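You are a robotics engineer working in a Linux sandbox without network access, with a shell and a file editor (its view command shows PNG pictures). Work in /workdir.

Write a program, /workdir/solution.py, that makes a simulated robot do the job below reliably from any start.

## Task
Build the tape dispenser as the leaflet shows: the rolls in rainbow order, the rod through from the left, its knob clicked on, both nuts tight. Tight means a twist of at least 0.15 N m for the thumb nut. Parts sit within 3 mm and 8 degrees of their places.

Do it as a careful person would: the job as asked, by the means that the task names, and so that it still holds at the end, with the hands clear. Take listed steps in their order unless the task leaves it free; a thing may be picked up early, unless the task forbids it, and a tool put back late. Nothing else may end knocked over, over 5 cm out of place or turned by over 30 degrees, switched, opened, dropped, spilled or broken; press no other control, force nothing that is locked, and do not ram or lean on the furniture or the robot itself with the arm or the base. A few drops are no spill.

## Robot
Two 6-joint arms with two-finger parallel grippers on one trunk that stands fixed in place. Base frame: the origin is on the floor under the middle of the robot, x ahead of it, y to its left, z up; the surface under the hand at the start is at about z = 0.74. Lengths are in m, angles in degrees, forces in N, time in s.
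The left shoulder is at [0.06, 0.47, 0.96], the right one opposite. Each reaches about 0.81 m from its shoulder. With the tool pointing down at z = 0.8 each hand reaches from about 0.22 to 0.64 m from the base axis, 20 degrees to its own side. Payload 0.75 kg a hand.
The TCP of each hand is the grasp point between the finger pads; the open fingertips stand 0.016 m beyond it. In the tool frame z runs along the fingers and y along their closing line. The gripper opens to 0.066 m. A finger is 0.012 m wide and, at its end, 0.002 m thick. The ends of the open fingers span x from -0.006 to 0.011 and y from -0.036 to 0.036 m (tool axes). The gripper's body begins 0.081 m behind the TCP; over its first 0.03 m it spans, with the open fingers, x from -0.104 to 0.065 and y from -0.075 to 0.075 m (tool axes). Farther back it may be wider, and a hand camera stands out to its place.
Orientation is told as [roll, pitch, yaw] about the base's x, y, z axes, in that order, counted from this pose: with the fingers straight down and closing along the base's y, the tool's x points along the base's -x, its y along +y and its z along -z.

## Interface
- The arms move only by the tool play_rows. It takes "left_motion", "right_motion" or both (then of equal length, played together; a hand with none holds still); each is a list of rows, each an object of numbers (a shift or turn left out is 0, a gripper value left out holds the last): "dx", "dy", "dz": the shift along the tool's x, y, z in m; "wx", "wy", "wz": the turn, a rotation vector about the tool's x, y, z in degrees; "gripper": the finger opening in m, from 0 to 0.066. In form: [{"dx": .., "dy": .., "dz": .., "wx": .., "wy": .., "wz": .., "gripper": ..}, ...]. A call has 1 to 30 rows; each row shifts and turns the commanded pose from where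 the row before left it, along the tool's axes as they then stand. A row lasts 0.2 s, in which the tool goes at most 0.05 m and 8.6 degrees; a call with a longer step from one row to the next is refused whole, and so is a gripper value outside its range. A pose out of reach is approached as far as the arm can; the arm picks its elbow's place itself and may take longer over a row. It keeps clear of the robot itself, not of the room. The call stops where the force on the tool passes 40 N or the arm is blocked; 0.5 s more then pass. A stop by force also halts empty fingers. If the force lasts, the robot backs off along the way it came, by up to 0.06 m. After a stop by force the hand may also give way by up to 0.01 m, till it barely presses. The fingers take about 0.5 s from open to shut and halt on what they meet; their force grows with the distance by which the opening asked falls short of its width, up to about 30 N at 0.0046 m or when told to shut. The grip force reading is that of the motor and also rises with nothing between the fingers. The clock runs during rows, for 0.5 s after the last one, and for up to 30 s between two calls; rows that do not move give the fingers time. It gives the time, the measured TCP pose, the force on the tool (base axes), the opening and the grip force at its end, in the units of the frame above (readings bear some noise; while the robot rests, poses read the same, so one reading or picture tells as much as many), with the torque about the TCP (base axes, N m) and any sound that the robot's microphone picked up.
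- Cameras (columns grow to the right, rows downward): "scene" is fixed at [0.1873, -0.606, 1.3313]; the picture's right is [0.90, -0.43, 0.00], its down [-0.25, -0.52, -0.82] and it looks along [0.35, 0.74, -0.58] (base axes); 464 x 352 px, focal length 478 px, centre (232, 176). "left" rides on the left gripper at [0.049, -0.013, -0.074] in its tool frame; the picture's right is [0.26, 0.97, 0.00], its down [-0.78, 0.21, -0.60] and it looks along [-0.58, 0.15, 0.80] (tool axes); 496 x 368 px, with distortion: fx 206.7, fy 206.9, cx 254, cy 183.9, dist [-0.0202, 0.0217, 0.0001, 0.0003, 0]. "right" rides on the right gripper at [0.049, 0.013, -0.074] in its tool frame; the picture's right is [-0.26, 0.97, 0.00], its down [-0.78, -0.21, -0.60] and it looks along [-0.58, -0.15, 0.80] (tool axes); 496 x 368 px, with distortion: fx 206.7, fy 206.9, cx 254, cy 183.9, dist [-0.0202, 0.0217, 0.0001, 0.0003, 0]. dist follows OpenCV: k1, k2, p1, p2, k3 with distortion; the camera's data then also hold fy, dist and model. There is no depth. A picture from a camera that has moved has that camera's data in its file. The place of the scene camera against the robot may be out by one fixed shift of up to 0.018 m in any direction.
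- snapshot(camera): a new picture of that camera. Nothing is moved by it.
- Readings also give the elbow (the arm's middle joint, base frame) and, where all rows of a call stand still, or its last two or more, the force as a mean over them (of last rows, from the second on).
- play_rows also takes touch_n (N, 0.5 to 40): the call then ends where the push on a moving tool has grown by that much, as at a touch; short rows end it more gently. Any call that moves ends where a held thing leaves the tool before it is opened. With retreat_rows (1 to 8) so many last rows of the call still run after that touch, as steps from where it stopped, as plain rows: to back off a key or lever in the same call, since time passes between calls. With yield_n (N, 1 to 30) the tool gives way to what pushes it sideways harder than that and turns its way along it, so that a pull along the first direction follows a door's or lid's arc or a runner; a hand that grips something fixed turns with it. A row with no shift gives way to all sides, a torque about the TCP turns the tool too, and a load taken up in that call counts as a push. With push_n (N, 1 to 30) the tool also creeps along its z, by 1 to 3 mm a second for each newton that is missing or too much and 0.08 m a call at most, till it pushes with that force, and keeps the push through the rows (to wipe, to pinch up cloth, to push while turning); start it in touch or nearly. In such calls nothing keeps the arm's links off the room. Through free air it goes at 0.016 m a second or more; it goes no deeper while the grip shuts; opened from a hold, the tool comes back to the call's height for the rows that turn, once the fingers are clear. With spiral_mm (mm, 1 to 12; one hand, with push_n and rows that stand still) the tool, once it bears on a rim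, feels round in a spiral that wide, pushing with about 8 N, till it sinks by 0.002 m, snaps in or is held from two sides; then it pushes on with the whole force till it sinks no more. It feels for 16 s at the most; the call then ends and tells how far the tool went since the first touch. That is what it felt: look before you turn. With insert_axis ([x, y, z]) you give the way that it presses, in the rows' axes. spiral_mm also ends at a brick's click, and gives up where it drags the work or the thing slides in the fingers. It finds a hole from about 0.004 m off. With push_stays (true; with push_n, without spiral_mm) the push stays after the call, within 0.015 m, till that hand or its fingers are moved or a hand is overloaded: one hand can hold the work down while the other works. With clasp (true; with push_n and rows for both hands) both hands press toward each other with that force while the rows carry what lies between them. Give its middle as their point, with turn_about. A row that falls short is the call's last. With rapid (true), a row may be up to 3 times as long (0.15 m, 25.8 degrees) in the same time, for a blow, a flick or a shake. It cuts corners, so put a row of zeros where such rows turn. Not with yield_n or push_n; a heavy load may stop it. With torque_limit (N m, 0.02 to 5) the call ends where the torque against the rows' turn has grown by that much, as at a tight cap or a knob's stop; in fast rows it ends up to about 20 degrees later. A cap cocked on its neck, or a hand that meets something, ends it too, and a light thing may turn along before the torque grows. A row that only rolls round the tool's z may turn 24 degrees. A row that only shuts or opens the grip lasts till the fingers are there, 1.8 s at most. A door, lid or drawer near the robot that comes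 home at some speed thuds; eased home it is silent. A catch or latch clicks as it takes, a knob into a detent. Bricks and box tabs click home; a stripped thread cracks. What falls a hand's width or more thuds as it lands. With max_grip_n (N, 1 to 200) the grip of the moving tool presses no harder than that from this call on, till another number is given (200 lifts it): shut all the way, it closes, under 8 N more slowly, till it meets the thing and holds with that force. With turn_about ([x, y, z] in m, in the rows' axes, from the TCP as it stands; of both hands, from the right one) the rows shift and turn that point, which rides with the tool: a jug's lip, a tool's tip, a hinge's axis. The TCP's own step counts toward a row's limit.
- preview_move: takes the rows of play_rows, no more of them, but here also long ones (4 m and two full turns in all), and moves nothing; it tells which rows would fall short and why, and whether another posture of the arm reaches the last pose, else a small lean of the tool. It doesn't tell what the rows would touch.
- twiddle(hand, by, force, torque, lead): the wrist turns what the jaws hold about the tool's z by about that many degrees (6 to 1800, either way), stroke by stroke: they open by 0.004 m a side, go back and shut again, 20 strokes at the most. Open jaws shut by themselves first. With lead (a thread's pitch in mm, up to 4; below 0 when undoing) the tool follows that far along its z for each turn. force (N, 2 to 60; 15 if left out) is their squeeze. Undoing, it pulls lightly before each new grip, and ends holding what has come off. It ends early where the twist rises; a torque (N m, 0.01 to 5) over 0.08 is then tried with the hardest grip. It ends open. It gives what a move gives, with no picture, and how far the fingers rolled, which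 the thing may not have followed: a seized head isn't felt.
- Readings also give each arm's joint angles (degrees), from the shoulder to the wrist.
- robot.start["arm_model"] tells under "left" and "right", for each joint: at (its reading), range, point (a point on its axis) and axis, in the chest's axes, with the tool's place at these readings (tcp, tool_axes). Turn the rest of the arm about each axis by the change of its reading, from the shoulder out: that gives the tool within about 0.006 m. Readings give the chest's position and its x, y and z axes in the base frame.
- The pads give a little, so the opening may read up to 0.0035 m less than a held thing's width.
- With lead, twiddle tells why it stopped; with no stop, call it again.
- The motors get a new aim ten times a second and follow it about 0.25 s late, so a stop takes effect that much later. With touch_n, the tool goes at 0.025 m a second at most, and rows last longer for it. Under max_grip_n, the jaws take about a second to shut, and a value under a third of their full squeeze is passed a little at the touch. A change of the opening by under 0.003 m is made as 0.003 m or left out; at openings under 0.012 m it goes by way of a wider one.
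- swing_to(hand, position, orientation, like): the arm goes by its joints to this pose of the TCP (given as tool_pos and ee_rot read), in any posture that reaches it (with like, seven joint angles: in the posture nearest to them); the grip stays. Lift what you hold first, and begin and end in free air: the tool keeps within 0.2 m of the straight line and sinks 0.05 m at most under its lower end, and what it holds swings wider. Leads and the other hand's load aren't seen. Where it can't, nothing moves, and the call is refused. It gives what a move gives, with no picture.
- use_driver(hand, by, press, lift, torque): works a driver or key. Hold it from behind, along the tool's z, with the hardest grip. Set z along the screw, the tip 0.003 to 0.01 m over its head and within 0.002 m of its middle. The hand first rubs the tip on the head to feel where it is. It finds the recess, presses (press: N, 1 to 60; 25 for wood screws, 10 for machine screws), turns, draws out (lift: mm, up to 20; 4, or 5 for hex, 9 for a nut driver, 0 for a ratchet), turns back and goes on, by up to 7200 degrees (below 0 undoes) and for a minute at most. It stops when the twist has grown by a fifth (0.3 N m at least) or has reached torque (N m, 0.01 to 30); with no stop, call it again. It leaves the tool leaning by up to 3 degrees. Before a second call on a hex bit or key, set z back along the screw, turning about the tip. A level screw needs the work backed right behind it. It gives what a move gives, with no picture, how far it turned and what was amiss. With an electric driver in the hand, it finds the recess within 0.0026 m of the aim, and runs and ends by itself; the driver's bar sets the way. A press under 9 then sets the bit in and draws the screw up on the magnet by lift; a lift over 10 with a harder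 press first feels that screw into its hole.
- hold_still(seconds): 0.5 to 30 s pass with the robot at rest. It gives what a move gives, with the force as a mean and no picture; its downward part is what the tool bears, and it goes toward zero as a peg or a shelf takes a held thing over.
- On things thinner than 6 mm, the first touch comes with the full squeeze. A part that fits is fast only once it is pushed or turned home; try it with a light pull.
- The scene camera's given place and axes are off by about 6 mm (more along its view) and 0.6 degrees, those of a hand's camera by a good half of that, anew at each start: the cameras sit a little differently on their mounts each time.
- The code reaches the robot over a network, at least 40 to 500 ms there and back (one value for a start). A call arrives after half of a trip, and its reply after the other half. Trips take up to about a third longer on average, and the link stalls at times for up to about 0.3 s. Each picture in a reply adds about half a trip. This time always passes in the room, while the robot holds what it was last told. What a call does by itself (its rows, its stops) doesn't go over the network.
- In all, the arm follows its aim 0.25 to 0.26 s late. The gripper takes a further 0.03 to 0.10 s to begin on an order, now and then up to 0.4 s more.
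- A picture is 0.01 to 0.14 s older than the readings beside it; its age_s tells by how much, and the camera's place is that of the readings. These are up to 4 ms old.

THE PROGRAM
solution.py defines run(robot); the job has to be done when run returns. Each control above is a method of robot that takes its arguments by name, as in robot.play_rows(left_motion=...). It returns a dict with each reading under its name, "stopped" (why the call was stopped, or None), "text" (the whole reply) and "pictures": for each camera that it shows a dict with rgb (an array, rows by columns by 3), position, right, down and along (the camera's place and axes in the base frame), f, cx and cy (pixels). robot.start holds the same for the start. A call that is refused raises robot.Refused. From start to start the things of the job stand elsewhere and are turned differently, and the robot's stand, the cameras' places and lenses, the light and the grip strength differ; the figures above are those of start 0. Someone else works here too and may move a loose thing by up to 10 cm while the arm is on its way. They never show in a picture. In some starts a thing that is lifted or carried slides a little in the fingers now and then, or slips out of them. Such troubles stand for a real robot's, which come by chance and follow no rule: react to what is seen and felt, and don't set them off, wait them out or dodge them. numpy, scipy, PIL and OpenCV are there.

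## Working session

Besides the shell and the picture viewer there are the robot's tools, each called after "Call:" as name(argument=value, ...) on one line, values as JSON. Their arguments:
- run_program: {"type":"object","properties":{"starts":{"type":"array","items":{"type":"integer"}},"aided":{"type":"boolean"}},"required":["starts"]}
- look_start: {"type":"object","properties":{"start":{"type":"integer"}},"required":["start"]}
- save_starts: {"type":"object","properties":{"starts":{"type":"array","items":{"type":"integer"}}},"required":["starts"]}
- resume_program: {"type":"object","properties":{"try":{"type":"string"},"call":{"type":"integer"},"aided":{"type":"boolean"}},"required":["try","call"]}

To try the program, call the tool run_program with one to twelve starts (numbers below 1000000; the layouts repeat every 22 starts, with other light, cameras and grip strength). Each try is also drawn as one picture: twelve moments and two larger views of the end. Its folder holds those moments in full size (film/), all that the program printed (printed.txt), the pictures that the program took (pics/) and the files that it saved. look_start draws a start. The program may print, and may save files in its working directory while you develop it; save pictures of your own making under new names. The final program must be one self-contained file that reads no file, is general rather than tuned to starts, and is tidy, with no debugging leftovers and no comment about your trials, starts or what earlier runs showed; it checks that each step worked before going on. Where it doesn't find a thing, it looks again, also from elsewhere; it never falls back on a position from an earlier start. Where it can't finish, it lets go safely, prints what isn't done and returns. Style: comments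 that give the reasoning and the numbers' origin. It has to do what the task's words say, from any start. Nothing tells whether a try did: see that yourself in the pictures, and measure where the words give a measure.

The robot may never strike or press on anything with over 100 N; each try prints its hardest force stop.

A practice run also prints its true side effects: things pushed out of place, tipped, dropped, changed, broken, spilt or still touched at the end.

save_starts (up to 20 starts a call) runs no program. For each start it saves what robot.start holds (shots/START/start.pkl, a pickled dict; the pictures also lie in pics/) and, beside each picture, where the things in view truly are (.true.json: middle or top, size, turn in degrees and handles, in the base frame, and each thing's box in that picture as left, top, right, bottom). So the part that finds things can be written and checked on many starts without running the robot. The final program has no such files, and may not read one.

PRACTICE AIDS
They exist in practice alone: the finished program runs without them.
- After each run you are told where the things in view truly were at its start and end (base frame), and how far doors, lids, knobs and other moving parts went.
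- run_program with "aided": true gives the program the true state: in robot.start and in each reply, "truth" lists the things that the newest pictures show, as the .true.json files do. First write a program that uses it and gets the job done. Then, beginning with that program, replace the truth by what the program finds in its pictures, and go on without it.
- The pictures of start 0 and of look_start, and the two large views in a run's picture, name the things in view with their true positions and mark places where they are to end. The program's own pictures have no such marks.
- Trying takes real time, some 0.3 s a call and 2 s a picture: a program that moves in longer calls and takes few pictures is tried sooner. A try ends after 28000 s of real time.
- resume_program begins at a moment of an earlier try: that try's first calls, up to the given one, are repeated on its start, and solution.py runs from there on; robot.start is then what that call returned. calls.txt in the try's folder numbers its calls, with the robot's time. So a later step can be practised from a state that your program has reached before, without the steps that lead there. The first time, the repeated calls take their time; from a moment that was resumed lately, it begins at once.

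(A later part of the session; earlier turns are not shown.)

Call:
run_program(starts=[23,25,26,27,28,30,32,36,37,38,39,40], aided=true)

```text
start 23: the program ran to its end; ended at 2179 s after 1231 calls; force stops 0; side effects: none; picture: runs/019_start23/film.png
truly, at the start (base frame, m): dispenser base middle [0.417, -0.133, 0.767], turned 63.0 degrees; end plate middle [0.412, 0.229, 0.776], turned -107.0 degrees; end plate middle [0.358, 0.051, 0.776], turned -107.0 degrees; divider middle [0.403, 0.199, 0.772], turned -107.0 degrees; divider middle [0.394, 0.169, 0.772], turned -107.0 degrees; divider middle [0.385, 0.14, 0.772], turned -107.0 degrees; divider middle [0.376, 0.11, 0.772], turned -107.0 degrees; divider middle [0.367, 0.08, 0.772], turned -107.0 degrees; spotted tape roll middle [0.494, 0.125, 0.769], turned -91.0 degrees; spotted tape roll middle [0.602, 0.273, 0.747], turned -83.0 degrees; spotted tape roll middle [0.493, 0.057, 0.769], turned -91.0 degrees; spotted tape roll middle [0.407, 0.304, 0.747], turned 92.0 degrees; spotted tape roll middle [0.494, 0.091, 0.769], turned -91.0 degrees; spotted tape roll middle [0.495, 0.159, 0.769], turned -91.0 degrees; dispenser rod middle [0.627, 0.113, 0.762], turned 175.0 degrees; tear bar middle [0.581, 0.118, 0.762], turned -95.0 degrees
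truly, at the end (base frame, m): dispenser base middle [0.276, -0.06, 0.767], turned -113.0 degrees; end plate middle [0.329, 0.005, 0.776], turned -112.0 degrees; end plate middle [0.268, -0.144, 0.776], turned -113.0 degrees; divider middle [0.278, -0.118, 0.772], turned 68.0 degrees; divider middle [0.298, -0.07, 0.772], turned 67.0 degrees; divider middle [0.288, -0.093, 0.772], turned -113.0 degrees; divider middle [0.318, -0.021, 0.772], turned -113.0 degrees; divider middle [0.308, -0.046, 0.772], turned -113.0 degrees; spotted tape roll middle [0.323, -0.01, 0.771], turned -113.0 degrees; spotted tape roll middle [0.313, -0.035, 0.771], turned -113.0 degrees; spotted tape roll middle [0.303, -0.058, 0.771], turned -113.0 degrees; spotted tape roll middle [0.293, -0.081, 0.771], turned -113.0 degrees; spotted tape roll middle [0.283, -0.106, 0.771], turned -113.0 degrees; spotted tape roll middle [0.273, -0.13, 0.771], turned -113.0 degrees; dispenser rod middle [0.3, -0.065, 0.772], turned -22.0 degrees; tear bar middle [0.237, -0.044, 0.774], turned -112.0 degrees

start 25: the program ran to its end; ended at 1557 s after 866 calls; force stops 0; side effects: roll cheek0 is still touched; picture: runs/019_start25/film.png
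truly, at the start (base frame, m): dispenser base middle [0.428, -0.132, 0.767], turned -61.0 degrees; end plate middle [0.339, 0.261, 0.776], turned -79.0 degrees; end plate middle [0.374, 0.078, 0.776], turned -79.0 degrees; divider middle [0.345, 0.23, 0.772], turned -79.0 degrees; divider middle [0.351, 0.2, 0.772], turned -79.0 degrees; divider middle [0.357, 0.169, 0.772], turned -79.0 degrees; divider middle [0.362, 0.139, 0.772], turned -79.0 degrees; divider middle [0.368, 0.108, 0.772], turned -79.0 degrees; spotted tape roll middle [0.472, 0.135, 0.769], turned -92.0 degrees; spotted tape roll middle [0.553, 0.256, 0.747], turned -20.0 degrees; spotted tape roll middle [0.47, 0.067, 0.769], turned -92.0 degrees; spotted tape roll middle [0.481, 0.3, 0.747], turned -19.0 degrees; spotted tape roll middle [0.471, 0.101, 0.769], turned -92.0 degrees; spotted tape roll middle [0.473, 0.169, 0.769], turned -92.0 degrees; dispenser rod middle [0.631, 0.09, 0.762], turned 176.0 degrees; tear bar middle [0.584, 0.094, 0.762], turned -94.0 degrees
truly, at the end (base frame, m): dispenser base middle [0.265, 0.034, 0.767], turned -80.0 degrees; end plate middle [0.3, -0.044, 0.791], turned 100.0 degrees; end plate middle [0.373, 0.079, 0.776], turned -79.0 degrees; divider middle [0.293, 0.012, 0.772], turned -81.0 degrees; divider middle [0.284, 0.064, 0.772], turned -80.0 degrees; divider middle [0.297, -0.013, 0.772], turned -80.0 degrees; divider middle [0.289, 0.037, 0.772], turned -80.0 degrees; divider middle [0.279, 0.089, 0.772], turned -80.0 degrees; spotted tape roll middle [0.278, 0.103, 0.771], turned -80.0 degrees; spotted tape roll middle [0.282, 0.075, 0.771], turned -80.0 degrees; spotted tape roll middle [0.286, 0.051, 0.771], turned -80.0 degrees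; spotted tape roll middle [0.291, 0.024, 0.771], turned -80.0 degrees; spotted tape roll middle [0.295, 0.0, 0.771], turned -80.0 degrees; spotted tape roll middle [0.299, -0.027, 0.771], turned -80.0 degrees; dispenser rod middle [0.631, 0.09, 0.762], turned 176.0 degrees; tear bar middle [0.584, 0.094, 0.762], turned -94.0 degrees

start 26: the program ran to its end; ended at 2207 s after 1231 calls; force stops 0; side effects: none; picture: runs/019_start26/film.png
truly, at the start (base frame, m): dispenser base middle [0.347, -0.204, 0.767], turned -158.0 degrees; end plate middle [0.403, 0.137, 0.776], turned -109.0 degrees; end plate middle [0.344, -0.039, 0.776], turned -109.0 degrees; divider middle [0.393, 0.108, 0.772], turned -109.0 degrees; divider middle [0.383, 0.078, 0.772], turned -109.0 degrees; divider middle [0.374, 0.049, 0.772], turned -109.0 degrees; divider middle [0.364, 0.02, 0.772], turned -109.0 degrees; divider middle [0.354, -0.01, 0.772], turned -109.0 degrees; spotted tape roll middle [0.503, 0.059, 0.769], turned -92.0 degrees; spotted tape roll middle [0.507, 0.16, 0.769], turned -92.0 degrees; spotted tape roll middle [0.5, -0.009, 0.769], turned -92.0 degrees; spotted tape roll middle [0.506, 0.126, 0.769], turned -92.0 degrees; spotted tape roll middle [0.502, 0.025, 0.769], turned -92.0 degrees; spotted tape roll middle [0.504, 0.092, 0.769], turned -92.0 degrees; dispenser rod middle [0.643, 0.042, 0.762], turned -170.0 degrees; tear bar middle [0.597, 0.035, 0.762], turned -80.0 degrees
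truly, at the end (base frame, m): dispenser base middle [0.298, -0.194, 0.767], turned -117.0 degrees; end plate middle [0.356, -0.133, 0.776], turned -117.0 degrees; end plate middle [0.282, -0.276, 0.776], turned -117.0 degrees; divider middle [0.307, -0.228, 0.772], turned -117.0 degrees; divider middle [0.343, -0.159, 0.772], turned -117.0 degrees; divider middle [0.331, -0.182, 0.772], turned -117.0 degrees; divider middle [0.319, -0.205, 0.772], turned 63.0 degrees; divider middle [0.295, -0.251, 0.772], turned -117.0 degrees; spotted tape roll middle [0.349, -0.147, 0.771], turned -117.0 degrees; spotted tape roll middle [0.337, -0.17, 0.771], turned -117.0 degrees; spotted tape roll middle [0.325, -0.193, 0.771], turned -117.0 degrees; spotted tape roll middle [0.313, -0.216, 0.771], turned -117.0 degrees; spotted tape roll middle [0.301, -0.239, 0.771], turned -117.0 degrees; spotted tape roll middle [0.289, -0.262, 0.771], turned -117.0 degrees; dispenser rod middle [0.322, -0.201, 0.772], turned 153.0 degrees; tear bar middle [0.26, -0.174, 0.774], turned -118.0 degrees

start 27: the program ran to its end; ended at 1896 s after 959 calls; force stops 0; side effects: none; picture: runs/019_start27/film.png
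truly, at the start (base frame, m): dispenser base middle [0.418, -0.219, 0.767], turned 20.0 degrees; end plate middle [0.434, 0.243, 0.776], turned -92.0 degrees; end plate middle [0.426, 0.057, 0.776], turned -92.0 degrees; divider middle [0.433, 0.212, 0.772], turned -92.0 degrees; divider middle [0.431, 0.181, 0.772], turned -92.0 degrees; divider middle [0.43, 0.15, 0.772], turned -92.0 degrees; divider middle [0.429, 0.119, 0.772], turned -92.0 degrees; divider middle [0.428, 0.088, 0.772], turned -92.0 degrees; spotted tape roll middle [0.51, 0.14, 0.769], turned -90.0 degrees; spotted tape roll middle [0.512, 0.316, 0.747], turned -95.0 degrees; spotted tape roll middle [0.546, 0.016, 0.761], turned -5.0 degrees; spotted tape roll middle [0.548, 0.264, 0.761], turned 74.0 degrees; spotted tape roll middle [0.51, 0.106, 0.769], turned -90.0 degrees; spotted tape roll middle [0.51, 0.174, 0.769], turned -90.0 degrees; dispenser rod middle [0.647, 0.173, 0.762], turned -177.0 degrees; tear bar middle [0.347, 0.07, 0.746], turned 83.0 degrees
truly, at the end (base frame, m): dispenser base middle [0.265, 0.153, 0.767], turned -99.0 degrees; end plate middle [0.301, 0.229, 0.776], turned -98.0 degrees; divider middle [0.285, 0.124, 0.772], turned -99.0 degrees; divider middle [0.289, 0.15, 0.772], turned -99.0 degrees; divider middle [0.293, 0.175, 0.772], turned -99.0 degrees; divider middle [0.281, 0.098, 0.772], turned -99.0 degrees; divider middle [0.296, 0.201, 0.772], turned -98.0 degrees; spotted tape roll middle [0.298, 0.214, 0.771], turned -99.0 degrees; spotted tape roll middle [0.295, 0.188, 0.771], turned -99.0 degrees; dispenser rod middle [0.289, 0.154, 0.772], turned 171.0 degrees; tear bar middle [0.223, 0.159, 0.774], turned -98.0 degrees; thumb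 nut middle [0.234, 0.228, 0.789], turned 47.0 degrees; thumb nut middle [0.617, -0.178, 0.747], turned -92.0 degrees; plate holder middle [0.429, 0.151, 0.748], turned -92.0 degrees; ink swatch middle [0.416, 0.366, 0.791], turned -90.0 degrees; nib section middle [0.456, 0.366, 0.775], turned -90.0 degrees

start 28: the program ran to its end; ended at 1953 s after 1112 calls; force stops 2, the hardest at 40 N; side effects: roll bar is still touched; picture: runs/019_start28/film.png
truly, at the start (base frame, m): dispenser base middle [0.382, -0.092, 0.767], turned 25.0 degrees; end plate middle [0.393, 0.255, 0.776], turned -112.0 degrees; end plate middle [0.324, 0.083, 0.776], turned -112.0 degrees; divider middle [0.382, 0.227, 0.772], turned -112.0 degrees; divider middle [0.37, 0.198, 0.772], turned -112.0 degrees; divider middle [0.358, 0.169, 0.772], turned -112.0 degrees; divider middle [0.347, 0.14, 0.772], turned -112.0 degrees; divider middle [0.335, 0.112, 0.772], turned -112.0 degrees; spotted tape roll middle [0.483, 0.182, 0.769], turned -85.0 degrees; spotted tape roll middle [0.474, 0.284, 0.769], turned -85.0 degrees; spotted tape roll middle [0.625, -0.01, 0.761], turned 156.0 degrees; spotted tape roll middle [0.477, 0.25, 0.769], turned -85.0 degrees; spotted tape roll middle [0.486, 0.148, 0.769], turned -85.0 degrees; spotted tape roll middle [0.48, 0.216, 0.769], turned -85.0 degrees; dispenser rod middle [0.638, 0.122, 0.762], turned 178.0 degrees; tear bar middle [0.592, 0.124, 0.762], turned -92.0 degrees
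truly, at the end (base frame, m): dispenser base middle [0.28, -0.049, 0.767], turned -117.0 degrees; end plate middle [0.261, -0.129, 0.78], turned 63.0 degrees; end plate middle [0.338, 0.011, 0.776], turned -117.0 degrees; divider middle [0.3, -0.06, 0.773], turned -117.0 degrees; divider middle [0.313, -0.037, 0.772], turned -117.0 degrees; divider middle [0.288, -0.083, 0.773], turned -117.0 degrees; divider middle [0.324, -0.014, 0.772], turned -117.0 degrees; divider middle [0.276, -0.105, 0.774], turned 63.0 degrees; spotted tape roll middle [0.33, -0.003, 0.771], turned -117.0 degrees; spotted tape roll middle [0.318, -0.026, 0.771], turned -117.0 degrees; spotted tape roll middle [0.307, -0.048, 0.771], turned 63.0 degrees; spotted tape roll middle [0.295, -0.072, 0.771], turned -117.0 degrees; spotted tape roll middle [0.283, -0.096, 0.771], turned -117.0 degrees; spotted tape roll middle [0.272, -0.118, 0.771], turned -117.0 degrees; tear bar middle [0.241, -0.029, 0.791], turned -119.0 degrees; rod knob middle [0.254, -0.142, 0.777], turned 157.0 degrees

start 30: the program ran to its end; ended at 1749 s after 881 calls; force stops 0; side effects: ink holder1 was pushed out of place; roll rod is still touched; picture: runs/019_start30/film.png
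truly, at the start (base frame, m): dispenser base middle [0.452, -0.238, 0.767], turned -104.0 degrees; end plate middle [0.311, 0.064, 0.776], turned -99.0 degrees; end plate middle [0.283, -0.12, 0.776], turned -99.0 degrees; divider middle [0.306, 0.034, 0.772], turned -99.0 degrees; divider middle [0.302, 0.003, 0.772], turned -99.0 degrees; divider middle [0.297, -0.028, 0.772], turned -99.0 degrees; divider middle [0.292, -0.058, 0.772], turned -99.0 degrees; divider middle [0.287, -0.089, 0.772], turned -99.0 degrees; spotted tape roll middle [0.437, 0.01, 0.769], turned -84.0 degrees; spotted tape roll middle [0.395, 0.185, 0.747], turned -118.0 degrees; spotted tape roll middle [0.444, -0.057, 0.769], turned -84.0 degrees; spotted tape roll middle [0.602, 0.144, 0.747], turned 122.0 degrees; spotted tape roll middle [0.44, -0.023, 0.769], turned -84.0 degrees; spotted tape roll middle [0.468, 0.066, 0.761], turned 11.0 degrees; dispenser rod middle [0.612, -0.013, 0.762], turned 180.0 degrees; tear bar middle [0.588, -0.287, 0.757], turned -86.0 degrees
truly, at the end (base frame, m): dispenser base middle [0.433, -0.384, 0.767], turned -78.0 degrees; end plate middle [0.44, -0.303, 0.777], turned -78.0 degrees; end plate middle [0.473, -0.457, 0.776], turned -78.0 degrees; divider middle [0.45, -0.352, 0.772], turned -78.0 degrees; divider middle [0.467, -0.429, 0.772], turned -78.0 degrees; divider middle [0.456, -0.379, 0.772], turned -78.0 degrees; divider middle [0.444, -0.328, 0.772], turned -78.0 degrees; divider middle [0.461, -0.404, 0.772], turned -78.0 degrees; spotted tape roll middle [0.442, -0.317, 0.771], turned 102.0 degrees; spotted tape roll middle [0.448, -0.34, 0.771], turned -78.0 degrees; spotted tape roll middle [0.453, -0.365, 0.771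], turned -78.0 degrees; spotted tape roll middle [0.459, -0.391, 0.771], turned -78.0 degrees; spotted tape roll middle [0.464, -0.416, 0.771], turned 102.0 degrees; dispenser rod middle [0.391, -0.207, 0.771], turned 24.0 degrees; tear bar middle [0.588, -0.287, 0.757], turned -86.0 degrees; rod knob middle [0.443, -0.091, 0.761], turned -84.0 degrees

start 32: the program ran to its end; ended at 808 s after 391 calls; force stops 0; side effects: none; picture: runs/019_start32/film.png
truly, at the start (base frame, m): dispenser base middle [0.492, -0.084, 0.767], turned 2.0 degrees; end plate middle [0.322, 0.209, 0.776], turned -55.0 degrees; end plate middle [0.428, 0.057, 0.776], turned -55.0 degrees; divider middle [0.339, 0.184, 0.772], turned -55.0 degrees; divider middle [0.357, 0.158, 0.772], turned -55.0 degrees; divider middle [0.375, 0.133, 0.772], turned -55.0 degrees; divider middle [0.393, 0.107, 0.772], turned -55.0 degrees; divider middle [0.41, 0.082, 0.772], turned -55.0 degrees; spotted tape roll middle [0.533, 0.159, 0.769], turned -87.0 degrees; spotted tape roll middle [0.427, 0.298, 0.747], turned -126.0 degrees; spotted tape roll middle [0.537, 0.091, 0.769], turned -87.0 degrees; spotted tape roll middle [0.551, 0.329, 0.761], turned -100.0 degrees; spotted tape roll middle [0.535, 0.125, 0.769], turned -87.0 degrees; spotted tape roll middle [0.531, 0.193, 0.769], turned -87.0 degrees; dispenser rod middle [0.698, 0.21, 0.762], turned 171.0 degrees; tear bar middle [0.652, 0.219, 0.762], turned -100.0 degrees
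truly, at the end (base frame, m): dispenser base middle [0.256, 0.032, 0.767], turned -88.0 degrees; end plate middle [0.322, 0.209, 0.776], turned -55.0 degrees; end plate middle [0.428, 0.057, 0.776], turned -55.0 degrees; divider middle [0.339, 0.184, 0.772], turned -55.0 degrees; divider middle [0.357, 0.158, 0.772], turned -55.0 degrees; divider middle [0.375, 0.133, 0.772], turned -55.0 degrees; divider middle [0.393, 0.107, 0.772], turned -55.0 degrees; divider middle [0.41, 0.082, 0.772], turned -55.0 degrees; spotted tape roll middle [0.278, 0.099, 0.771], turned -88.0 degrees; spotted tape roll middle [0.279, 0.071, 0.771], turned -88.0 degrees; spotted tape roll middle [0.28, 0.046, 0.771], turned -88.0 degrees; spotted tape roll middle [0.583, 0.373, 0.747], turned -103.0 degrees; spotted tape roll middle [0.282, -0.006, 0.771], turned -88.0 degrees; spotted tape roll middle [0.283, -0.031, 0.771], turned -88.0 degrees; dispenser rod middle [0.698, 0.21, 0.762], turned 171.0 degrees; tear bar middle [0.652, 0.219, 0.762], turned -100.0 degrees

start 36: the program ran to its end; ended at 1619 s after 931 calls; force stops 0; side effects: none; picture: runs/019_start36/film.png
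truly, at the start (base frame, m): dispenser base middle [0.462, -0.155, 0.767], turned 154.0 degrees; end plate middle [0.414, 0.225, 0.776], turned -110.0 degrees; end plate middle [0.351, 0.05, 0.776], turned -110.0 degrees; divider middle [0.403, 0.196, 0.772], turned -110.0 degrees; divider middle [0.393, 0.166, 0.772], turned -110.0 degrees; divider middle [0.382, 0.137, 0.772], turned -110.0 degrees; divider middle [0.372, 0.108, 0.772], turned -110.0 degrees; divider middle [0.361, 0.079, 0.772], turned -110.0 degrees; spotted tape roll middle [0.51, 0.14, 0.769], turned -90.0 degrees; spotted tape roll middle [0.476, 0.323, 0.761], turned 9.0 degrees; spotted tape roll middle [0.51, 0.072, 0.769], turned -90.0 degrees; spotted tape roll middle [0.66, 0.276, 0.747], turned 10.0 degrees; spotted tape roll middle [0.51, 0.106, 0.769], turned -90.0 degrees; spotted tape roll middle [0.51, 0.174, 0.769], turned -90.0 degrees; dispenser rod middle [0.624, 0.118, 0.762], turned -179.0 degrees; tear bar middle [0.578, 0.172, 0.761], turned 93.0 degrees
truly, at the end (base frame, m): dispenser base middle [0.243, 0.06, 0.767], turned -105.0 degrees; end plate middle [0.494, 0.494, 0.783], turned -67.0 degrees; end plate middle [0.245, -0.024, 0.776], turned -105.0 degrees; divider middle [0.613, 0.549, 0.742], turned 177.0 degrees; divider middle [0.482, 0.447, 0.79], turned -66.0 degrees; divider middle [0.445, 0.467, 0.761], turned -90.0 degrees; spotted tape roll middle [0.584, 0.49, 0.761], turned -67.0 degrees; spotted tape roll middle [0.491, 0.539, 0.788], turned 66.0 degrees; spotted tape roll middle [0.527, 0.446, 0.788], turned -90.0 degrees; spotted tape roll middle [0.626, 0.498, 0.761], turned -83.0 degrees; spotted tape roll middle [0.231, 0.006, 0.777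], turned -114.0 degrees; dispenser rod middle [0.314, -0.016, 0.757], turned -12.0 degrees; tear bar middle [0.579, 0.172, 0.761], turned 93.0 degrees; rod knob middle [0.513, 0.038, 0.761], turned -57.0 degrees; thumb nut middle [0.633, -0.039, 0.747], turned -103.0 degrees; thumb nut middle [0.518, -0.027, 0.747], turned 169.0 degrees

start 37: the program ran to its end; ended at 2323 s after 1281 calls; force stops 0; side effects: none; picture: runs/019_start37/film.png
truly, at the start (base frame, m): dispenser base middle [0.393, -0.206, 0.767], turned 19.0 degrees; end plate middle [0.386, 0.11, 0.776], turned -121.0 degrees; end plate middle [0.29, -0.049, 0.776], turned -121.0 degrees; divider middle [0.37, 0.084, 0.772], turned -121.0 degrees; divider middle [0.354, 0.057, 0.772], turned -121.0 degrees; divider middle [0.338, 0.03, 0.772], turned -121.0 degrees; divider middle [0.322, 0.004, 0.772], turned -121.0 degrees; divider middle [0.306, -0.023, 0.772], turned -121.0 degrees; spotted tape roll middle [0.51, 0.04, 0.769], turned -90.0 degrees; spotted tape roll middle [0.416, 0.186, 0.747], turned -28.0 degrees; spotted tape roll middle [0.51, -0.028, 0.769], turned -90.0 degrees; spotted tape roll middle [0.51, 0.108, 0.769], turned -90.0 degrees; spotted tape roll middle [0.51, 0.006, 0.769], turned -90.0 degrees; spotted tape roll middle [0.51, 0.074, 0.769], turned -90.0 degrees; dispenser rod middle [0.619, 0.011, 0.762], turned -177.0 degrees; tear bar middle [0.572, 0.01, 0.762], turned -87.0 degrees
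truly, at the end (base frame, m): dispenser base middle [0.265, -0.204, 0.767], turned -97.0 degrees; end plate middle [0.299, -0.127, 0.776], turned -97.0 degrees; end plate middle [0.279, -0.287, 0.776], turned 83.0 degrees; divider middle [0.289, -0.207, 0.772], turned -97.0 degrees; divider middle [0.292, -0.181, 0.772], turned 83.0 degrees; divider middle [0.286, -0.233, 0.772], turned -97.0 degrees; divider middle [0.295, -0.155, 0.772], turned 83.0 degrees; divider middle [0.283, -0.259, 0.772], turned 83.0 degrees; spotted tape roll middle [0.297, -0.143, 0.771], turned -97.0 degrees; spotted tape roll middle [0.294, -0.168, 0.771], turned 83.0 degrees; spotted tape roll middle [0.291, -0.195, 0.771], turned 83.0 degrees; spotted tape roll middle [0.287, -0.22, 0.771], turned -97.0 degrees; spotted tape roll middle [0.284, -0.245, 0.771], turned -97.0 degrees; spotted tape roll middle [0.281, -0.272, 0.771], turned -97.0 degrees; dispenser rod middle [0.289, -0.202, 0.772], turned 173.0 degrees; tear bar middle [0.223, -0.199, 0.774], turned -97.0 degrees

start 38: the program ran to its end; ended at 1991 s after 1090 calls; force stops 0; side effects: roll rod is still touched; picture: runs/019_start38/film.png
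truly, at the start (base frame, m): dispenser base middle [0.457, -0.164, 0.767], turned -95.0 degrees; end plate middle [0.397, 0.168, 0.776], turned -114.0 degrees; end plate middle [0.322, -0.002, 0.776], turned -114.0 degrees; divider middle [0.385, 0.14, 0.772], turned -114.0 degrees; divider middle [0.372, 0.111, 0.772], turned -114.0 degrees; divider middle [0.36, 0.083, 0.772], turned -114.0 degrees; divider middle [0.347, 0.054, 0.772], turned -114.0 degrees; divider middle [0.335, 0.026, 0.772], turned -114.0 degrees; spotted tape roll middle [0.519, 0.087, 0.769], turned -86.0 degrees; spotted tape roll middle [0.668, 0.262, 0.747], turned 177.0 degrees; spotted tape roll middle [0.524, 0.019, 0.769], turned -86.0 degrees; spotted tape roll middle [0.514, 0.155, 0.769], turned -86.0 degrees; spotted tape roll middle [0.522, 0.053, 0.769], turned -86.0 degrees; spotted tape roll middle [0.517, 0.121, 0.769], turned -86.0 degrees; dispenser rod middle [0.674, 0.097, 0.762], turned -178.0 degrees; tear bar middle [0.627, 0.096, 0.762], turned -88.0 degrees
truly, at the end (base frame, m): dispenser base middle [0.282, -0.148, 0.767], turned -117.0 degrees; end plate middle [0.34, -0.088, 0.776], turned -117.0 degrees; end plate middle [0.266, -0.23, 0.776], turned -117.0 degrees; divider middle [0.303, -0.162, 0.777], turned -117.0 degrees; divider middle [0.327, -0.115, 0.773], turned 63.0 degrees; divider middle [0.278, -0.207, 0.772], turned -117.0 degrees; divider middle [0.315, -0.138, 0.775], turned -117.0 degrees; divider middle [0.291, -0.186, 0.779], turned 63.0 degrees; spotted tape roll middle [0.332, -0.102, 0.771], turned -117.0 degrees; spotted tape roll middle [0.321, -0.125, 0.771], turned -117.0 degrees; spotted tape roll middle [0.309, -0.147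, 0.771], turned -117.0 degrees; spotted tape roll middle [0.297, -0.171, 0.771], turned -117.0 degrees; spotted tape roll middle [0.285, -0.195, 0.771], turned -117.0 degrees; spotted tape roll middle [0.273, -0.218, 0.771], turned -117.0 degrees; dispenser rod middle [0.326, -0.117, 0.774], turned 160.0 degrees; tear bar middle [0.627, 0.096, 0.762], turned -88.0 degrees

start 39: the program ran to its end; ended at 2145 s after 1301 calls; force stops 0; side effects: none; picture: runs/019_start39/film.png
truly, at the start (base frame, m): dispenser base middle [0.368, -0.139, 0.767], turned 163.0 degrees; end plate middle [0.413, 0.192, 0.776], turned -102.0 degrees; end plate middle [0.375, 0.01, 0.776], turned -102.0 degrees; divider middle [0.406, 0.162, 0.772], turned -102.0 degrees; divider middle [0.4, 0.131, 0.772], turned -102.0 degrees; divider middle [0.394, 0.101, 0.772], turned -102.0 degrees; divider middle [0.388, 0.07, 0.772], turned -102.0 degrees; divider middle [0.382, 0.04, 0.772], turned -102.0 degrees; spotted tape roll middle [0.529, 0.063, 0.769], turned -90.0 degrees; spotted tape roll middle [0.309, 0.269, 0.747], turned 137.0 degrees; spotted tape roll middle [0.529, -0.005, 0.769], turned -90.0 degrees; spotted tape roll middle [0.529, 0.131, 0.769], turned -90.0 degrees; spotted tape roll middle [0.529, 0.029, 0.769], turned -90.0 degrees; spotted tape roll middle [0.529, 0.097, 0.769], turned -90.0 degrees; dispenser rod middle [0.641, 0.139, 0.762], turned 177.0 degrees; tear bar middle [0.575, 0.291, 0.746], turned -176.0 degrees
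truly, at the end (base frame, m): dispenser base middle [0.27, 0.099, 0.767], turned -102.0 degrees; end plate middle [0.31, 0.173, 0.776], turned -102.0 degrees; end plate middle [0.278, 0.015, 0.776], turned -102.0 degrees; divider middle [0.305, 0.146, 0.772], turned -102.0 degrees; divider middle [0.288, 0.069, 0.772], turned -102.0 degrees; divider middle [0.294, 0.095, 0.772], turned -102.0 degrees; divider middle [0.284, 0.043, 0.772], turned -101.0 degrees; divider middle [0.299, 0.12, 0.772], turned -102.0 degrees; spotted tape roll middle [0.307, 0.159, 0.771], turned -102.0 degrees; spotted tape roll middle [0.302, 0.133, 0.771], turned -102.0 degrees; spotted tape roll middle [0.296, 0.106, 0.771], turned 78.0 degrees; spotted tape roll middle [0.291, 0.081, 0.771], turned -102.0 degrees; spotted tape roll middle [0.286, 0.057, 0.771], turned 78.0 degrees; spotted tape roll middle [0.281, 0.031, 0.771], turned -102.0 degrees; dispenser rod middle [0.295, 0.099, 0.772], turned 168.0 degrees; tear bar middle [0.229, 0.107, 0.774], turned 79.0 degrees

start 40: the program ran to its end; ended at 1814 s after 966 calls; force stops 0; side effects: none; picture: runs/019_start40/film.png
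truly, at the start (base frame, m): dispenser base middle [0.416, -0.136, 0.767], turned -154.0 degrees; end plate middle [0.346, 0.253, 0.776], turned -76.0 degrees; end plate middle [0.393, 0.073, 0.776], turned -76.0 degrees; divider middle [0.354, 0.223, 0.772], turned -76.0 degrees; divider middle [0.362, 0.193, 0.772], turned -76.0 degrees; divider middle [0.37, 0.163, 0.772], turned -76.0 degrees; divider middle [0.377, 0.133, 0.772], turned -76.0 degrees; divider middle [0.385, 0.103, 0.772], turned -76.0 degrees; spotted tape roll middle [0.506, 0.119, 0.769], turned -90.0 degrees; spotted tape roll middle [0.626, 0.29, 0.747], turned 54.0 degrees; spotted tape roll middle [0.506, 0.051, 0.769], turned -90.0 degrees; spotted tape roll middle [0.519, 0.289, 0.747], turned 171.0 degrees; spotted tape roll middle [0.506, 0.085, 0.769], turned -90.0 degrees; spotted tape roll middle [0.506, 0.153, 0.769], turned -90.0 degrees; dispenser rod middle [0.635, 0.128, 0.762], turned -170.0 degrees; tear bar middle [0.588, 0.122, 0.762], turned -80.0 degrees
truly, at the end (base frame, m): dispenser base middle [0.27, 0.057, 0.767], turned -76.0 degrees; end plate middle [0.314, -0.015, 0.776], turned 104.0 degrees; end plate middle [0.274, 0.141, 0.776], turned -76.0 degrees; divider middle [0.3, 0.037, 0.772], turned -76.0 degrees; divider middle [0.307, 0.012, 0.772], turned -76.0 degrees; divider middle [0.287, 0.088, 0.772], turned -76.0 degrees; divider middle [0.294, 0.062, 0.772], turned -76.0 degrees; divider middle [0.281, 0.113, 0.772], turned -76.0 degrees; spotted tape roll middle [0.277, 0.125, 0.771], turned -76.0 degrees; spotted tape roll middle [0.284, 0.1, 0.771], turned -76.0 degrees; spotted tape roll middle [0.29, 0.076, 0.771], turned 105.0 degrees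; spotted tape roll middle [0.297, 0.051, 0.771], turned -76.0 degrees; spotted tape roll middle [0.303, 0.025, 0.771], turned -76.0 degrees; spotted tape roll middle [0.31, 0.0, 0.771], turned -76.0 degrees; dispenser rod middle [0.293, 0.067, 0.772], turned -165.0 degrees; tear bar middle [0.23, 0.045, 0.774], turned 105.0 degrees
```

```bash
cd /workdir; ./t 019 0; grep -h "Not done\|is built" runs/019*/out.txt
```

```text
=== 019_start23
Looking again: the base is not seen where it was expected
Looking again: the base is not seen where it was expected
Looking again: a nut is not tight yet
Looking again: a nut is not tight yet
Looking again: a nut is not tight yet
=== 019_start25
Looking again: the blue roll does not go home
Looking again: the blue roll is not seen where it was expected
Looking again: the end plate does not go home
Looking again: the end plate does not go home
Looking again: the end plate does not go home
=== 019_start26
Looking again: the knob has left the fingers
Looking again: the base is not seen where it was expected
Looking again: the base is not seen where it was expected
#1231 == STATE done t=2207 cpu=121 mem=251
=== 019_start27
Looking again: the base is not seen where it was expected
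Looking again: the base is not seen where it was expected
Looking again: the base is not seen where it was expected
Looking again: the base is not seen where it was expected
Looking again: the base is not seen where it was expected
=== 019_start28
Looking again: the jaws did not close on the yellow roll as they should
Looking again: the rod does not go home
Looking again: the knob does not go home
Looking again: the bar does not go home
Looking again: the base is not seen where it was expected
=== 019_start30
Looking again: the base is not seen where it was expected
Looking again: the base is not seen where it was expected
Looking again: the rod has left the fingers
Looking again: the orange roll cannot be put in place as it is held
Looking again: the base is not seen where it was expected
=== 019_start32
Looking again: a roll is nowhere to be seen
Looking again: a roll is nowhere to be seen
Looking again: a roll is nowhere to be seen
Looking again: the jaws did not close on the green roll as they should
Looking again: the jaws did not close on the green roll as they should
=== 019_start36
Looking again: the divider does not go home
Looking again: the base is not seen where it was expected
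Looking again: the rod is not seen where it was expected
Looking again: the rod is not seen where it was expected
Looking again: the base is nowhere to be seen
=== 019_start37
Looking again: the orange roll is not seen where it was expected
Looking again: the violet roll cannot be put in place as it is held
Looking again: the violet roll cannot be put in place as it is held
Looking again: the violet roll cannot be put in place as it is held
Looking again: the jaws did not close on the nut as they should
=== 019_start38
Looking again: the orange roll does not go home
Looking again: the orange roll does not go home
Looking again: the jaws did not close on the divider as they should
Looking again: the divider does not go home
Looking again: the rod does not go home
=== 019_start39
Looking again: a nut is not tight yet
Looking again: a nut is not tight yet
Looking again: a nut is not tight yet
Looking again: the base is not seen where it was expected
Looking again: the base is not seen where it was expected
=== 019_start40
Looking again: the jaws did not close on the knob as they should
Looking again: no hand can take the red roll
Looking again: a nut is not tight yet
Looking again: a nut is not tight yet
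Looking again: the nut has left the fingers
The dispenser is built.
```

```bash
cd /workdir && for s in 23 39 40; do echo "=== $s"; grep -v ' stock ' runs/019_start$s/out.txt | sed 's/  */ /g' | awk '/fetch nut/{f=1} f' | grep -v "STATE\|feed\|gone\|twist -" | cut -c1-130 | head -62; done
```

```text
=== 23
#824 fetch nut right 1.4 lean 32 to base [70.0 -42.0 47.5]
#826 see r nut 1.00/39 d0.2,0.6
#831 grip nut [-0.8 0.3 -0.5 0.0 -0.6 -0.1] width 23.5 of 24
#838 see lr base 0.84/160 d0.3,0.0 | nut 0.87/62 d0.3,1.0
#841 see lr base 0.82/145 d0.0,0.1 | nut 0.92/61 d0.3,0.8
#849 see lr base 0.81/134 d0.7,0.0 | nut 0.89/88 d0.3,0.9
#849 rests nut [0.2 0.2 0.2 0.6 0.6 0.0]
#852 see r base 0.70/37 d0.2,0.0 | base 0.70/0 d0.2,0.0 | nut 0.89/38 d0.4,0.7
 #853 play_rows {'right hand out of reach, approached as far as the arm can': "row 1 (row 1: the arm would meet the robot's body; 
 #854 play_rows {'right hand out of reach, approached as far as the arm can': "row 2 (row 2: the arm would meet the robot's body; 
 #855 play_rows {'right hand out of reach, approached as far as the arm can': "row 1 (row 1: the arm would meet the robot's body; 
 #856 play_rows {'right hand out of reach, approached as far as the arm can': "row 1 (row 1: the arm would meet the robot's body; 
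 #857 play_rows {'right hand out of reach, approached as far as the arm can': "row 1 (row 1: the arm would meet the robot's body; 
 #858 play_rows {'right hand out of reach, approached as far as the arm can': "row 1 (row 1: the arm would meet the robot's body; 
 #859 play_rows {'right hand out of reach, approached as far as the arm can': "row 1 (row 1: the arm would meet the robot's body; 
 #860 play_rows {'right hand out of reach, approached as far as the arm can': "row 1 (row 1: the arm would meet the robot's body; 
 #861 play_rows {'right hand out of reach, approached as far as the arm can': "row 1 (row 1: the arm would meet the robot's body; 
 #862 play_rows {'right hand out of reach, approached as far as the arm can': "row 1 (row 1: the arm would meet the robot's body; 
 #863 play_rows {'right hand out of reach, approached as far as the arm can': "row 1 (row 1: the arm would meet the robot's body; 
 #864 play_rows {'right hand out of reach, approached as far as the arm can': "row 1 (row 1: the arm would meet the robot's body; 
 #865 play_rows {'right hand out of reach, approached as far as the arm can': "row 1 (row 1: the arm would meet the robot's body; 
 #866 play_rows {'right hand out of reach, approached as far as the arm can': "row 1 (row 1: the arm would meet the robot's body; 
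 #867 play_rows {'right hand out of reach, approached as far as the arm can': "row 1 (row 1: the arm would meet the robot's body; 
 #868 play_rows {'right hand out of reach, approached as far as the arm can': "row 1 (row 1: the arm would meet the robot's body; 
 #869 play_rows {'right hand out of reach, approached as far as the arm can': "row 1 (row 1: the arm would meet the robot's body; 
 #870 play_rows {'right hand out of reach, approached as far as the arm can': "row 1 (row 1: the arm would meet the robot's body; 
 #871 play_rows {'right hand out of reach, approached as far as the arm can': "row 1 (row 1: the arm would meet the robot's body; 
 #872 play_rows {'right hand out of reach, approached as far as the arm can': "row 1 (row 1: the arm would meet the robot's body; 
 #873 play_rows {'right hand out of reach, approached as far as the arm can': "row 1 (row 1: the arm would meet the robot's body; 
 #874 play_rows {'right hand out of reach, approached as far as the arm can': "row 1 (row 1: the arm would meet the robot's body; 
 #875 play_rows {'right hand out of reach, approached as far as the arm can': "row 1 (row 1: the arm would meet the robot's body; 
 #876 play_rows {'right hand out of reach, approached as far as the arm can': "row 1 (row 1: the arm would meet the robot's body; 
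 #877 play_rows {'right hand out of reach, approached as far as the arm can': "row 1 (row 1: the arm would meet the robot's body; 
 #878 play_rows {'right hand out of reach, approached as far as the arm can': "row 1 (row 1: the arm would meet the robot's body; 
 #879 play_rows {'right hand out of reach, approached as far as the arm can': "row 1 (row 1: the arm would meet the robot's body; 
 #880 play_rows {'right hand out of reach, approached as far as the arm can': "row 1 (row 1: the arm would meet the robot's body; 
 #881 play_rows {'right hand out of reach, approached as far as the arm can': "row 1 (row 1: the arm would meet the robot's body; 
 #882 play_rows {'right hand out of reach, approached as far as the arm can': "row 1 (row 1: the arm would meet the robot's body; 
 #883 play_rows {'right hand out of reach, approached as far as the arm can': "row 1 (row 1: the arm would meet the robot's body; 
 #884 play_rows {'right hand out of reach, approached as far as the arm can': "row 1 (row 1: the arm would meet the robot's body; 
 #885 play_rows {'right hand out of reach, approached as far as the arm can': "row 1 (row 1: the arm would meet the robot's body; 
 #886 play_rows {'right hand out of reach, approached as far as the arm can': "row 1 (row 1: the arm would meet the robot's body; 
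 #887 play_rows {'right hand out of reach, approached as far as the arm can': "row 1 (row 1: the arm would meet the robot's body; 
 #888 play_rows {'right hand out of reach, approached as far as the arm can': "row 1 (row 1: the arm would meet the robot's body; 
 #889 play_rows {'right hand out of reach, approached as far as the arm can': "row 1 (row 1: the arm would meet the robot's body; 
 #890 play_rows {'right hand out of reach, approached as far as the arm can': "row 1 (row 1: the arm would meet the robot's body; 
 #891 play_rows {'right hand out of reach, approached as far as the arm can': "row 1 (row 1: the arm would meet the robot's body; 
 #892 play_rows {'right hand out of reach, approached as far as the arm can': "row 1 (row 1: the arm would meet the robot's body; 
 #893 play_rows {'right hand out of reach, approached as far as the arm can': "row 1 (row 1: the arm would meet the robot's body; 
 #894 play_rows {'right hand out of reach, approached as far as the arm can': "row 1 (row 1: the arm would meet the robot's body; 
 #895 play_rows {'right hand out of reach, approached as far as the arm can': "row 1 (row 1: the arm would meet the robot's body; 
 #896 play_rows {'right hand out of reach, approached as far as the arm can': "row 1 (row 1: the arm would meet the robot's body; 
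 #897 play_rows {'right hand out of reach, approached as far as the arm can': "row 1 (row 1: the arm would meet the robot's body; 
 #898 play_rows {'right hand out of reach, approached as far as the arm can': "row 1 (row 1: the arm would meet the robot's body; 
 #899 play_rows {'right hand out of reach, approached as far as the arm can': "row 1 (row 1: the arm would meet the robot's body; 
 #900 play_rows {'right hand out of reach, approached as far as the arm can': "row 1 (row 1: the arm would meet the robot's body; 
 #901 play_rows {'right hand out of reach, approached as far as the arm can': "row 1 (row 1: the arm would meet the robot's body; 
 #902 play_rows {'right hand out of reach, approached as far as the arm can': "row 1 (row 1: the arm would meet the robot's body; 
 #903 play_rows {'right hand out of reach, approached as far as the arm can': "row 1 (row 1: the arm would meet the robot's body; 
 #904 play_rows {'right hand out of reach, approached as far as the arm can': "row 1 (row 1: the arm would meet the robot's body; 
 #905 play_rows {'right hand out of reach, approached as far as the arm can': "row 1 (row 1: the arm would meet the robot's body; 
 #906 play_rows {'right hand out of reach, approached as far as the arm can': "row 1 (row 1: the arm would meet the robot's body; 
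=== 39
#647 fetch nut right 3.8 lean 45 to base [70.0 -42.0 47.5]
#650 see r nut 0.97/40 d0.1,0.2
#653 grip nut [0.7 0.4 -0.3 -0.0 0.0 0.0] width 23.9 of 24
#660 see lr base 0.74/206 d0.4,0.1 | base 0.74/0 d0.4,0.1 | nut 0.91/65 d0.3,0.2
#663 see lr base 0.73/184 d0.2,0.2 | base 0.73/0 d0.2,0.2 | nut 0.92/66 d0.3,0.3
#673 see lr base 0.74/175 d0.8,0.1 | base 0.74/0 d0.8,0.1 | nut 0.88/86 d0.3,0.8
#673 rests nut [-0.0 -0.1 -0.3 0.8 0.0 0.0]
#676 see r base 0.68/37 d0.3,0.3 | base 0.68/0 d0.3,0.3 | nut 0.89/37 d0.6,0.5
#679 stroke [0.0 0.3 6.2] hand [0.4 -0.2 1.3 0.0 -0.4 0.0] 22.5
#682 twist 290 q6 129 [-0.34, 0.04, 0.06] [3.2 12.4 12.2]
#687 see r base 0.91/33 d1.5,0.3 | nut 0.97/39 d0.6,0.8
#689 stroke [-0.2 0.6 5.8] hand [0.4 0.6 1.0 0.0 -0.7 0.1] 23.7
#692 twist 290 q6 130 [0.62, -0.13, 0.02] [-4.0 -11.9 6.6]
#697 see r base 0.88/33 d0.6,0.0 | nut 0.87/39 d0.8,0.3
#702 stroke [-0.3 0.5 5.0] hand [0.6 -0.1 -1.5 -0.2 -1.1 -0.0] 22.5
#705 twist 290 q6 130 [0.33, 0.03, 0.03] [-3.9 -12.9 7.0]
#710 see r base 0.94/32 d1.6,0.3 | nut 0.90/39 d0.7,0.2
#712 stroke [-0.2 0.3 4.3] hand [-0.0 0.3 -0.0 0.3 -0.2 0.1] 23.7
#715 twist 290 q6 129 [-0.28, 0.1, 0.04] [3.6 10.3 12.8]
#720 see r base 0.81/32 d0.5,0.2 | nut 0.90/39 d0.8,0.4
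#721 stroke [-0.2 0.3 3.5] hand [0.2 0.3 -1.3 0.3 -0.6 0.1] 22.8
#724 twist 290 q6 129 [0.35, -0.08, 0.05] [-2.5 -8.2 6.4]
#729 see r base 0.81/31 d0.9,0.1 | nut 0.90/39 d1.1,0.1
#734 stroke [-0.1 0.3 2.4] hand [1.1 0.9 -1.0 -0.2 -0.5 0.1] 23.2
#737 twist 290 q6 130 [-0.11, 0.13, 0.04] [2.4 7.8 10.5]
#742 see r base 0.61/18 d1.8,0.2 | base 0.61/0 d1.8,0.2 | nut 0.85/39 d2.2,0.7
#796 see r base 0.67/45 d0.3,0.4 | base 0.67/0 d0.3,0.4 | nut 1.00/38 d0.2,0.2
#796 nut [0.4 -0.1 0.4]
Looking again: a nut is not tight yet
#845 see r base 0.69/39 d0.2,0.3 | base 0.69/0 d0.2,0.3 | nut 0.84/38 d1.0,1.0
 #846 play_rows {'right hand out of reach, approached as far as the arm can': "row 3 (row 3: the arm would meet the robot's body; 
 #849 play_rows {'right hand out of reach, approached as far as the arm can': "row 1 (row 1: the arm would meet the robot's body; 
 #850 play_rows {'right hand out of reach, approached as far as the arm can': "row 1 (row 1: the arm would meet the robot's body; 
 #851 play_rows {'right hand out of reach, approached as far as the arm can': "row 1 (row 1: the arm would meet the robot's body; 
 #852 play_rows {'right hand out of reach, approached as far as the arm can': "row 1 (row 1: the arm would meet the robot's body; 
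 #853 play_rows {'right hand out of reach, approached as far as the arm can': "row 1 (row 1: the arm would meet the robot's body; 
 #854 play_rows {'right hand out of reach, approached as far as the arm can': "row 1 (row 1: the arm would meet the robot's body; 
 #855 play_rows {'right hand out of reach, approached as far as the arm can': "row 1 (row 1: the arm would meet the robot's body; 
 #856 play_rows {'right hand out of reach, approached as far as the arm can': "row 1 (row 1: the arm would meet the robot's body; 
 #857 play_rows {'right hand out of reach, approached as far as the arm can': "row 1 (row 1: the arm would meet the robot's body; 
 #858 play_rows {'right hand out of reach, approached as far as the arm can': "row 2 (row 2: the arm would meet the robot's body; 
 #859 play_rows {'right hand out of reach, approached as far as the arm can': "row 1 (row 1: the arm would meet the robot's body; 
 #860 play_rows {'right hand out of reach, approached as far as the arm can': "row 1 (row 1: the arm would meet the robot's body; 
 #861 play_rows {'right hand out of reach, approached as far as the arm can': "row 1 (row 1: the arm would meet the robot's body; 
 #862 play_rows {'right hand out of reach, approached as far as the arm can': "row 1 (row 1: the arm would meet the robot's body; 
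 #863 play_rows {'right hand out of reach, approached as far as the arm can': "row 3 (row 3: the arm would meet the robot's body; 
 #864 play_rows {'right hand out of reach, approached as far as the arm can': "row 1 (row 1: the arm would meet the robot's body; 
 #865 play_rows {'right hand out of reach, approached as far as the arm can': "row 1 (row 1: the arm would meet the robot's body; 
 #866 play_rows {'right hand out of reach, approached as far as the arm can': "row 1 (row 1: the arm would meet the robot's body; 
 #867 play_rows {'right hand out of reach, approached as far as the arm can': "row 1 (row 1: the arm would meet the robot's body; 
 #868 play_rows {'right hand out of reach, approached as far as the arm can': "row 3 (row 3: the arm would meet the robot's body; 
 #869 play_rows {'right hand out of reach, approached as far as the arm can': "row 1 (row 1: the arm would meet the robot's body; 
 #870 play_rows {'right hand out of reach, approached as far as the arm can': "row 1 (row 1: the arm would meet the robot's body; 
 #871 play_rows {'right hand out of reach, approached as far as the arm can': "row 1 (row 1: the arm would meet the robot's body; 
 #872 play_rows {'right hand out of reach, approached as far as the arm can': "row 1 (row 1: the arm would meet the robot's body; 
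 #873 play_rows {'right hand out of reach, approached as far as the arm can': "row 2 (row 2: the arm would meet the robot's body; 
 #874 play_rows {'right hand out of reach, approached as far as the arm can': "row 1 (row 1: the arm would meet the robot's body; 
 #875 play_rows {'right hand out of reach, approached as far as the arm can': "row 1 (row 1: the arm would meet the robot's body; 
 #876 play_rows {'right hand out of reach, approached as far as the arm can': "row 1 (row 1: the arm would meet the robot's body; 
 #877 play_rows {'right hand out of reach, approached as far as the arm can': "row 1 (row 1: the arm would meet the robot's body; 
 #878 play_rows {'right hand out of reach, approached as far as the arm can': "row 2 (row 2: the arm would meet the robot's body; 
 #883 play_rows {'right hand out of reach, approached as far as the arm can': "row 2 (row 2: the arm would meet the robot's body; 
=== 40
#682 fetch nut right 1.3 lean 32 to base [-70.0 -42.0 47.5]
#684 see r nut 0.97/39 d0.2,0.5
#687 grip nut [0.5 0.1 0.4 -0.1 0.2 -0.1] width 24.0 of 24
#694 see lr base 0.80/132 d0.3,0.1 | base 0.80/0 d0.3,0.1 | nut 0.91/74 d0.3,0.9
#697 see lr base 0.79/110 d0.3,0.2 | base 0.79/0 d0.3,0.2 | nut 0.89/72 d0.1,1.2
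#707 see lr base 0.82/96 d1.0,0.4 | nut 0.92/84 d0.2,0.9
#707 rests nut [0.1 0.0 0.2 0.3 -0.8 0.0]
#711 see l base 0.86/49 d0.4,0.2 | nut 0.92/38 d0.2,0.2
 #712 play_rows {'left hand out of reach, approached as far as the arm can': "row 3 (row 3: the arm would meet the robot's body; s
#723 stroke [-0.0 0.2 6.2] hand [0.3 -0.3 1.2 -0.2 -0.5 -0.1] 22.4
#726 twist 290 q6 -130 [0.21, 0.15, 0.09] [3.7 -9.2 16.8]
#731 see l base 0.97/31 d0.6,0.2 | nut 0.95/38 d0.5,0.7
#746 stroke [-0.2 0.2 5.8] hand [0.1 -0.2 1.0 -0.4 -0.2 0.3] 24.0
 #748 play_rows {'left hand out of reach, approached as far as the arm can': "row 27 (row 27: the arm would meet the robot's body;
#748 twist 290 q6 -44 [-0.4, -0.14, 0.04] [-0.1 -2.9 10.1]
 #751 play_rows {'left hand out of reach, approached as far as the arm can': "row 1 (row 1: the arm would meet the robot's body; s
#752 LOW base 0.47/81 [-0.9 -0.3 0.0 0.0 0.0 0.3]
#752 LOW nut 0.39/31 [0.4 0.1 0.0 0.3 1.0 -0.0]
#752 see l base 0.47/81 d0.9,0.3 | base 0.72/0 d3.6,1.3 | nut 0.39/31 d0.4,1.1 | nut 0.92/0 d4.8,4.1
 #753 play_rows {'left hand out of reach, approached as far as the arm can': 'row 18 (row 18: joint 6 at its end (1 is at the shou
 #754 play_rows {'left hand out of reach, approached as far as the arm can': 'row 1 (row 1: joint 6 at its end (1 is at the should
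 #755 play_rows {'left hand out of reach, approached as far as the arm can': 'row 1 (row 1: joint 6 at its end (1 is at the should
 #756 play_rows {'left hand out of reach, approached as far as the arm can': 'row 1 (row 1: joint 6 at its end (1 is at the should
 #757 play_rows {'left hand out of reach, approached as far as the arm can': 'row 6 (row 6: joint 6 at its end (1 is at the should
 #758 play_rows {'left hand out of reach, approached as far as the arm can': 'row 1 (row 1: joint 6 at its end (1 is at the should
 #759 play_rows {'left hand out of reach, approached as far as the arm can': 'row 1 (row 1: joint 6 at its end (1 is at the should
 #760 play_rows {'left hand out of reach, approached as far as the arm can': 'row 1 (row 1: joint 6 at its end (1 is at the should
 #761 play_rows {'left hand out of reach, approached as far as the arm can': 'row 1 (row 1: joint 6 at its end (1 is at the should
 #762 play_rows {'left hand out of reach, approached as far as the arm can': 'row 17 (row 17: joint 6 at its end (1 is at the shou
 #763 play_rows {'left hand out of reach, approached as far as the arm can': 'row 1 (row 1: joint 6 at its end (1 is at the should
 #764 play_rows {'left hand out of reach, approached as far as the arm can': 'row 1 (row 1: joint 6 at its end (1 is at the should
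 #765 play_rows {'left hand out of reach, approached as far as the arm can': 'row 1 (row 1: joint 6 at its end (1 is at the should
 #766 play_rows {'left hand out of reach, approached as far as the arm can': 'row 1 (row 1: joint 6 at its end (1 is at the should
 #767 play_rows {'left hand out of reach, approached as far as the arm can': 'row 5 (row 5: joint 6 at its end (1 is at the should
 #768 play_rows {'left hand out of reach, approached as far as the arm can': 'row 1 (row 1: joint 6 at its end (1 is at the should
 #769 play_rows {'left hand out of reach, approached as far as the arm can': 'row 1 (row 1: joint 6 at its end (1 is at the should
 #770 play_rows {'left hand out of reach, approached as far as the arm can': 'row 1 (row 1: joint 6 at its end (1 is at the should
 #771 play_rows {'left hand out of reach, approached as far as the arm can': 'row 1 (row 1: joint 6 at its end (1 is at the should
 #772 play_rows {'left hand out of reach, approached as far as the arm can': 'row 2 (row 2: joint 6 at its end (1 is at the should
 #773 play_rows {'left hand out of reach, approached as far as the arm can': 'row 1 (row 1: joint 6 at its end (1 is at the should
 #774 play_rows {'left hand out of reach, approached as far as the arm can': 'row 1 (row 1: joint 6 at its end (1 is at the should
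 #775 play_rows {'left hand out of reach, approached as far as the arm can': 'row 1 (row 1: joint 6 at its end (1 is at the should
 #776 play_rows {'left hand out of reach, approached as far as the arm can': 'row 1 (row 1: joint 6 at its end (1 is at the should
 #777 play_rows {'left hand out of reach, approached as far as the arm can': 'row 2 (row 2: joint 6 at its end (1 is at the should
 #778 play_rows {'left hand out of reach, approached as far as the arm can': 'row 1 (row 1: joint 6 at its end (1 is at the should
 #779 play_rows {'left hand out of reach, approached as far as the arm can': 'row 1 (row 1: joint 6 at its end (1 is at the should
 #780 play_rows {'left hand out of reach, approached as far as the arm can': 'row 1 (row 1: joint 6 at its end (1 is at the should
 #781 play_rows {'left hand out of reach, approached as far as the arm can': 'row 1 (row 1: joint 6 at its end (1 is at the should
 #782 play_rows {'left hand out of reach, approached as far as the arm can': "row 1 (row 1: the arm would meet the robot's body; s
 #783 play_rows {'left hand out of reach, approached as far as the arm can': 'row 1 (row 1: joint 6 at its end (1 is at the should
 #784 play_rows {'left hand out of reach, approached as far as the arm can': 'row 1 (row 1: joint 6 at its end (1 is at the should
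 #785 play_rows {'left hand out of reach, approached as far as the arm can': 'row 1 (row 1: joint 6 at its end (1 is at the should
 #786 play_rows {'left hand out of reach, approached as far as the arm can': 'row 1 (row 1: joint 6 at its end (1 is at the should
 #787 play_rows {'left hand out of reach, approached as far as the arm can': "row 1 (row 1: the arm would meet the robot's body; s
 #788 play_rows {'left hand out of reach, approached as far as the arm can': 'row 1 (row 1: joint 6 at its end (1 is at the should
 #789 play_rows {'left hand out of reach, approached as far as the arm can': 'row 1 (row 1: joint 6 at its end (1 is at the should
 #790 play_rows {'left hand out of reach, approached as far as the arm can': 'row 1 (row 1: joint 6 at its end (1 is at the should
 #791 play_rows {'left hand out of reach, approached as far as the arm can': 'row 1 (row 1: joint 6 at its end (1 is at the should
 #792 play_rows {'left hand out of reach, approached as far as the arm can': "row 1 (row 1: the arm would meet the robot's body; s
 #793 play_rows {'left hand out of reach, approached as far as the arm can': 'row 1 (row 1: joint 6 at its end (1 is at the should
 #794 play_rows {'left hand out of reach, approached as far as the arm can': 'row 1 (row 1: joint 6 at its end (1 is at the should
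 #795 play_rows {'left hand out of reach, approached as far as the arm can': 'row 1 (row 1: joint 6 at its end (1 is at the should
```

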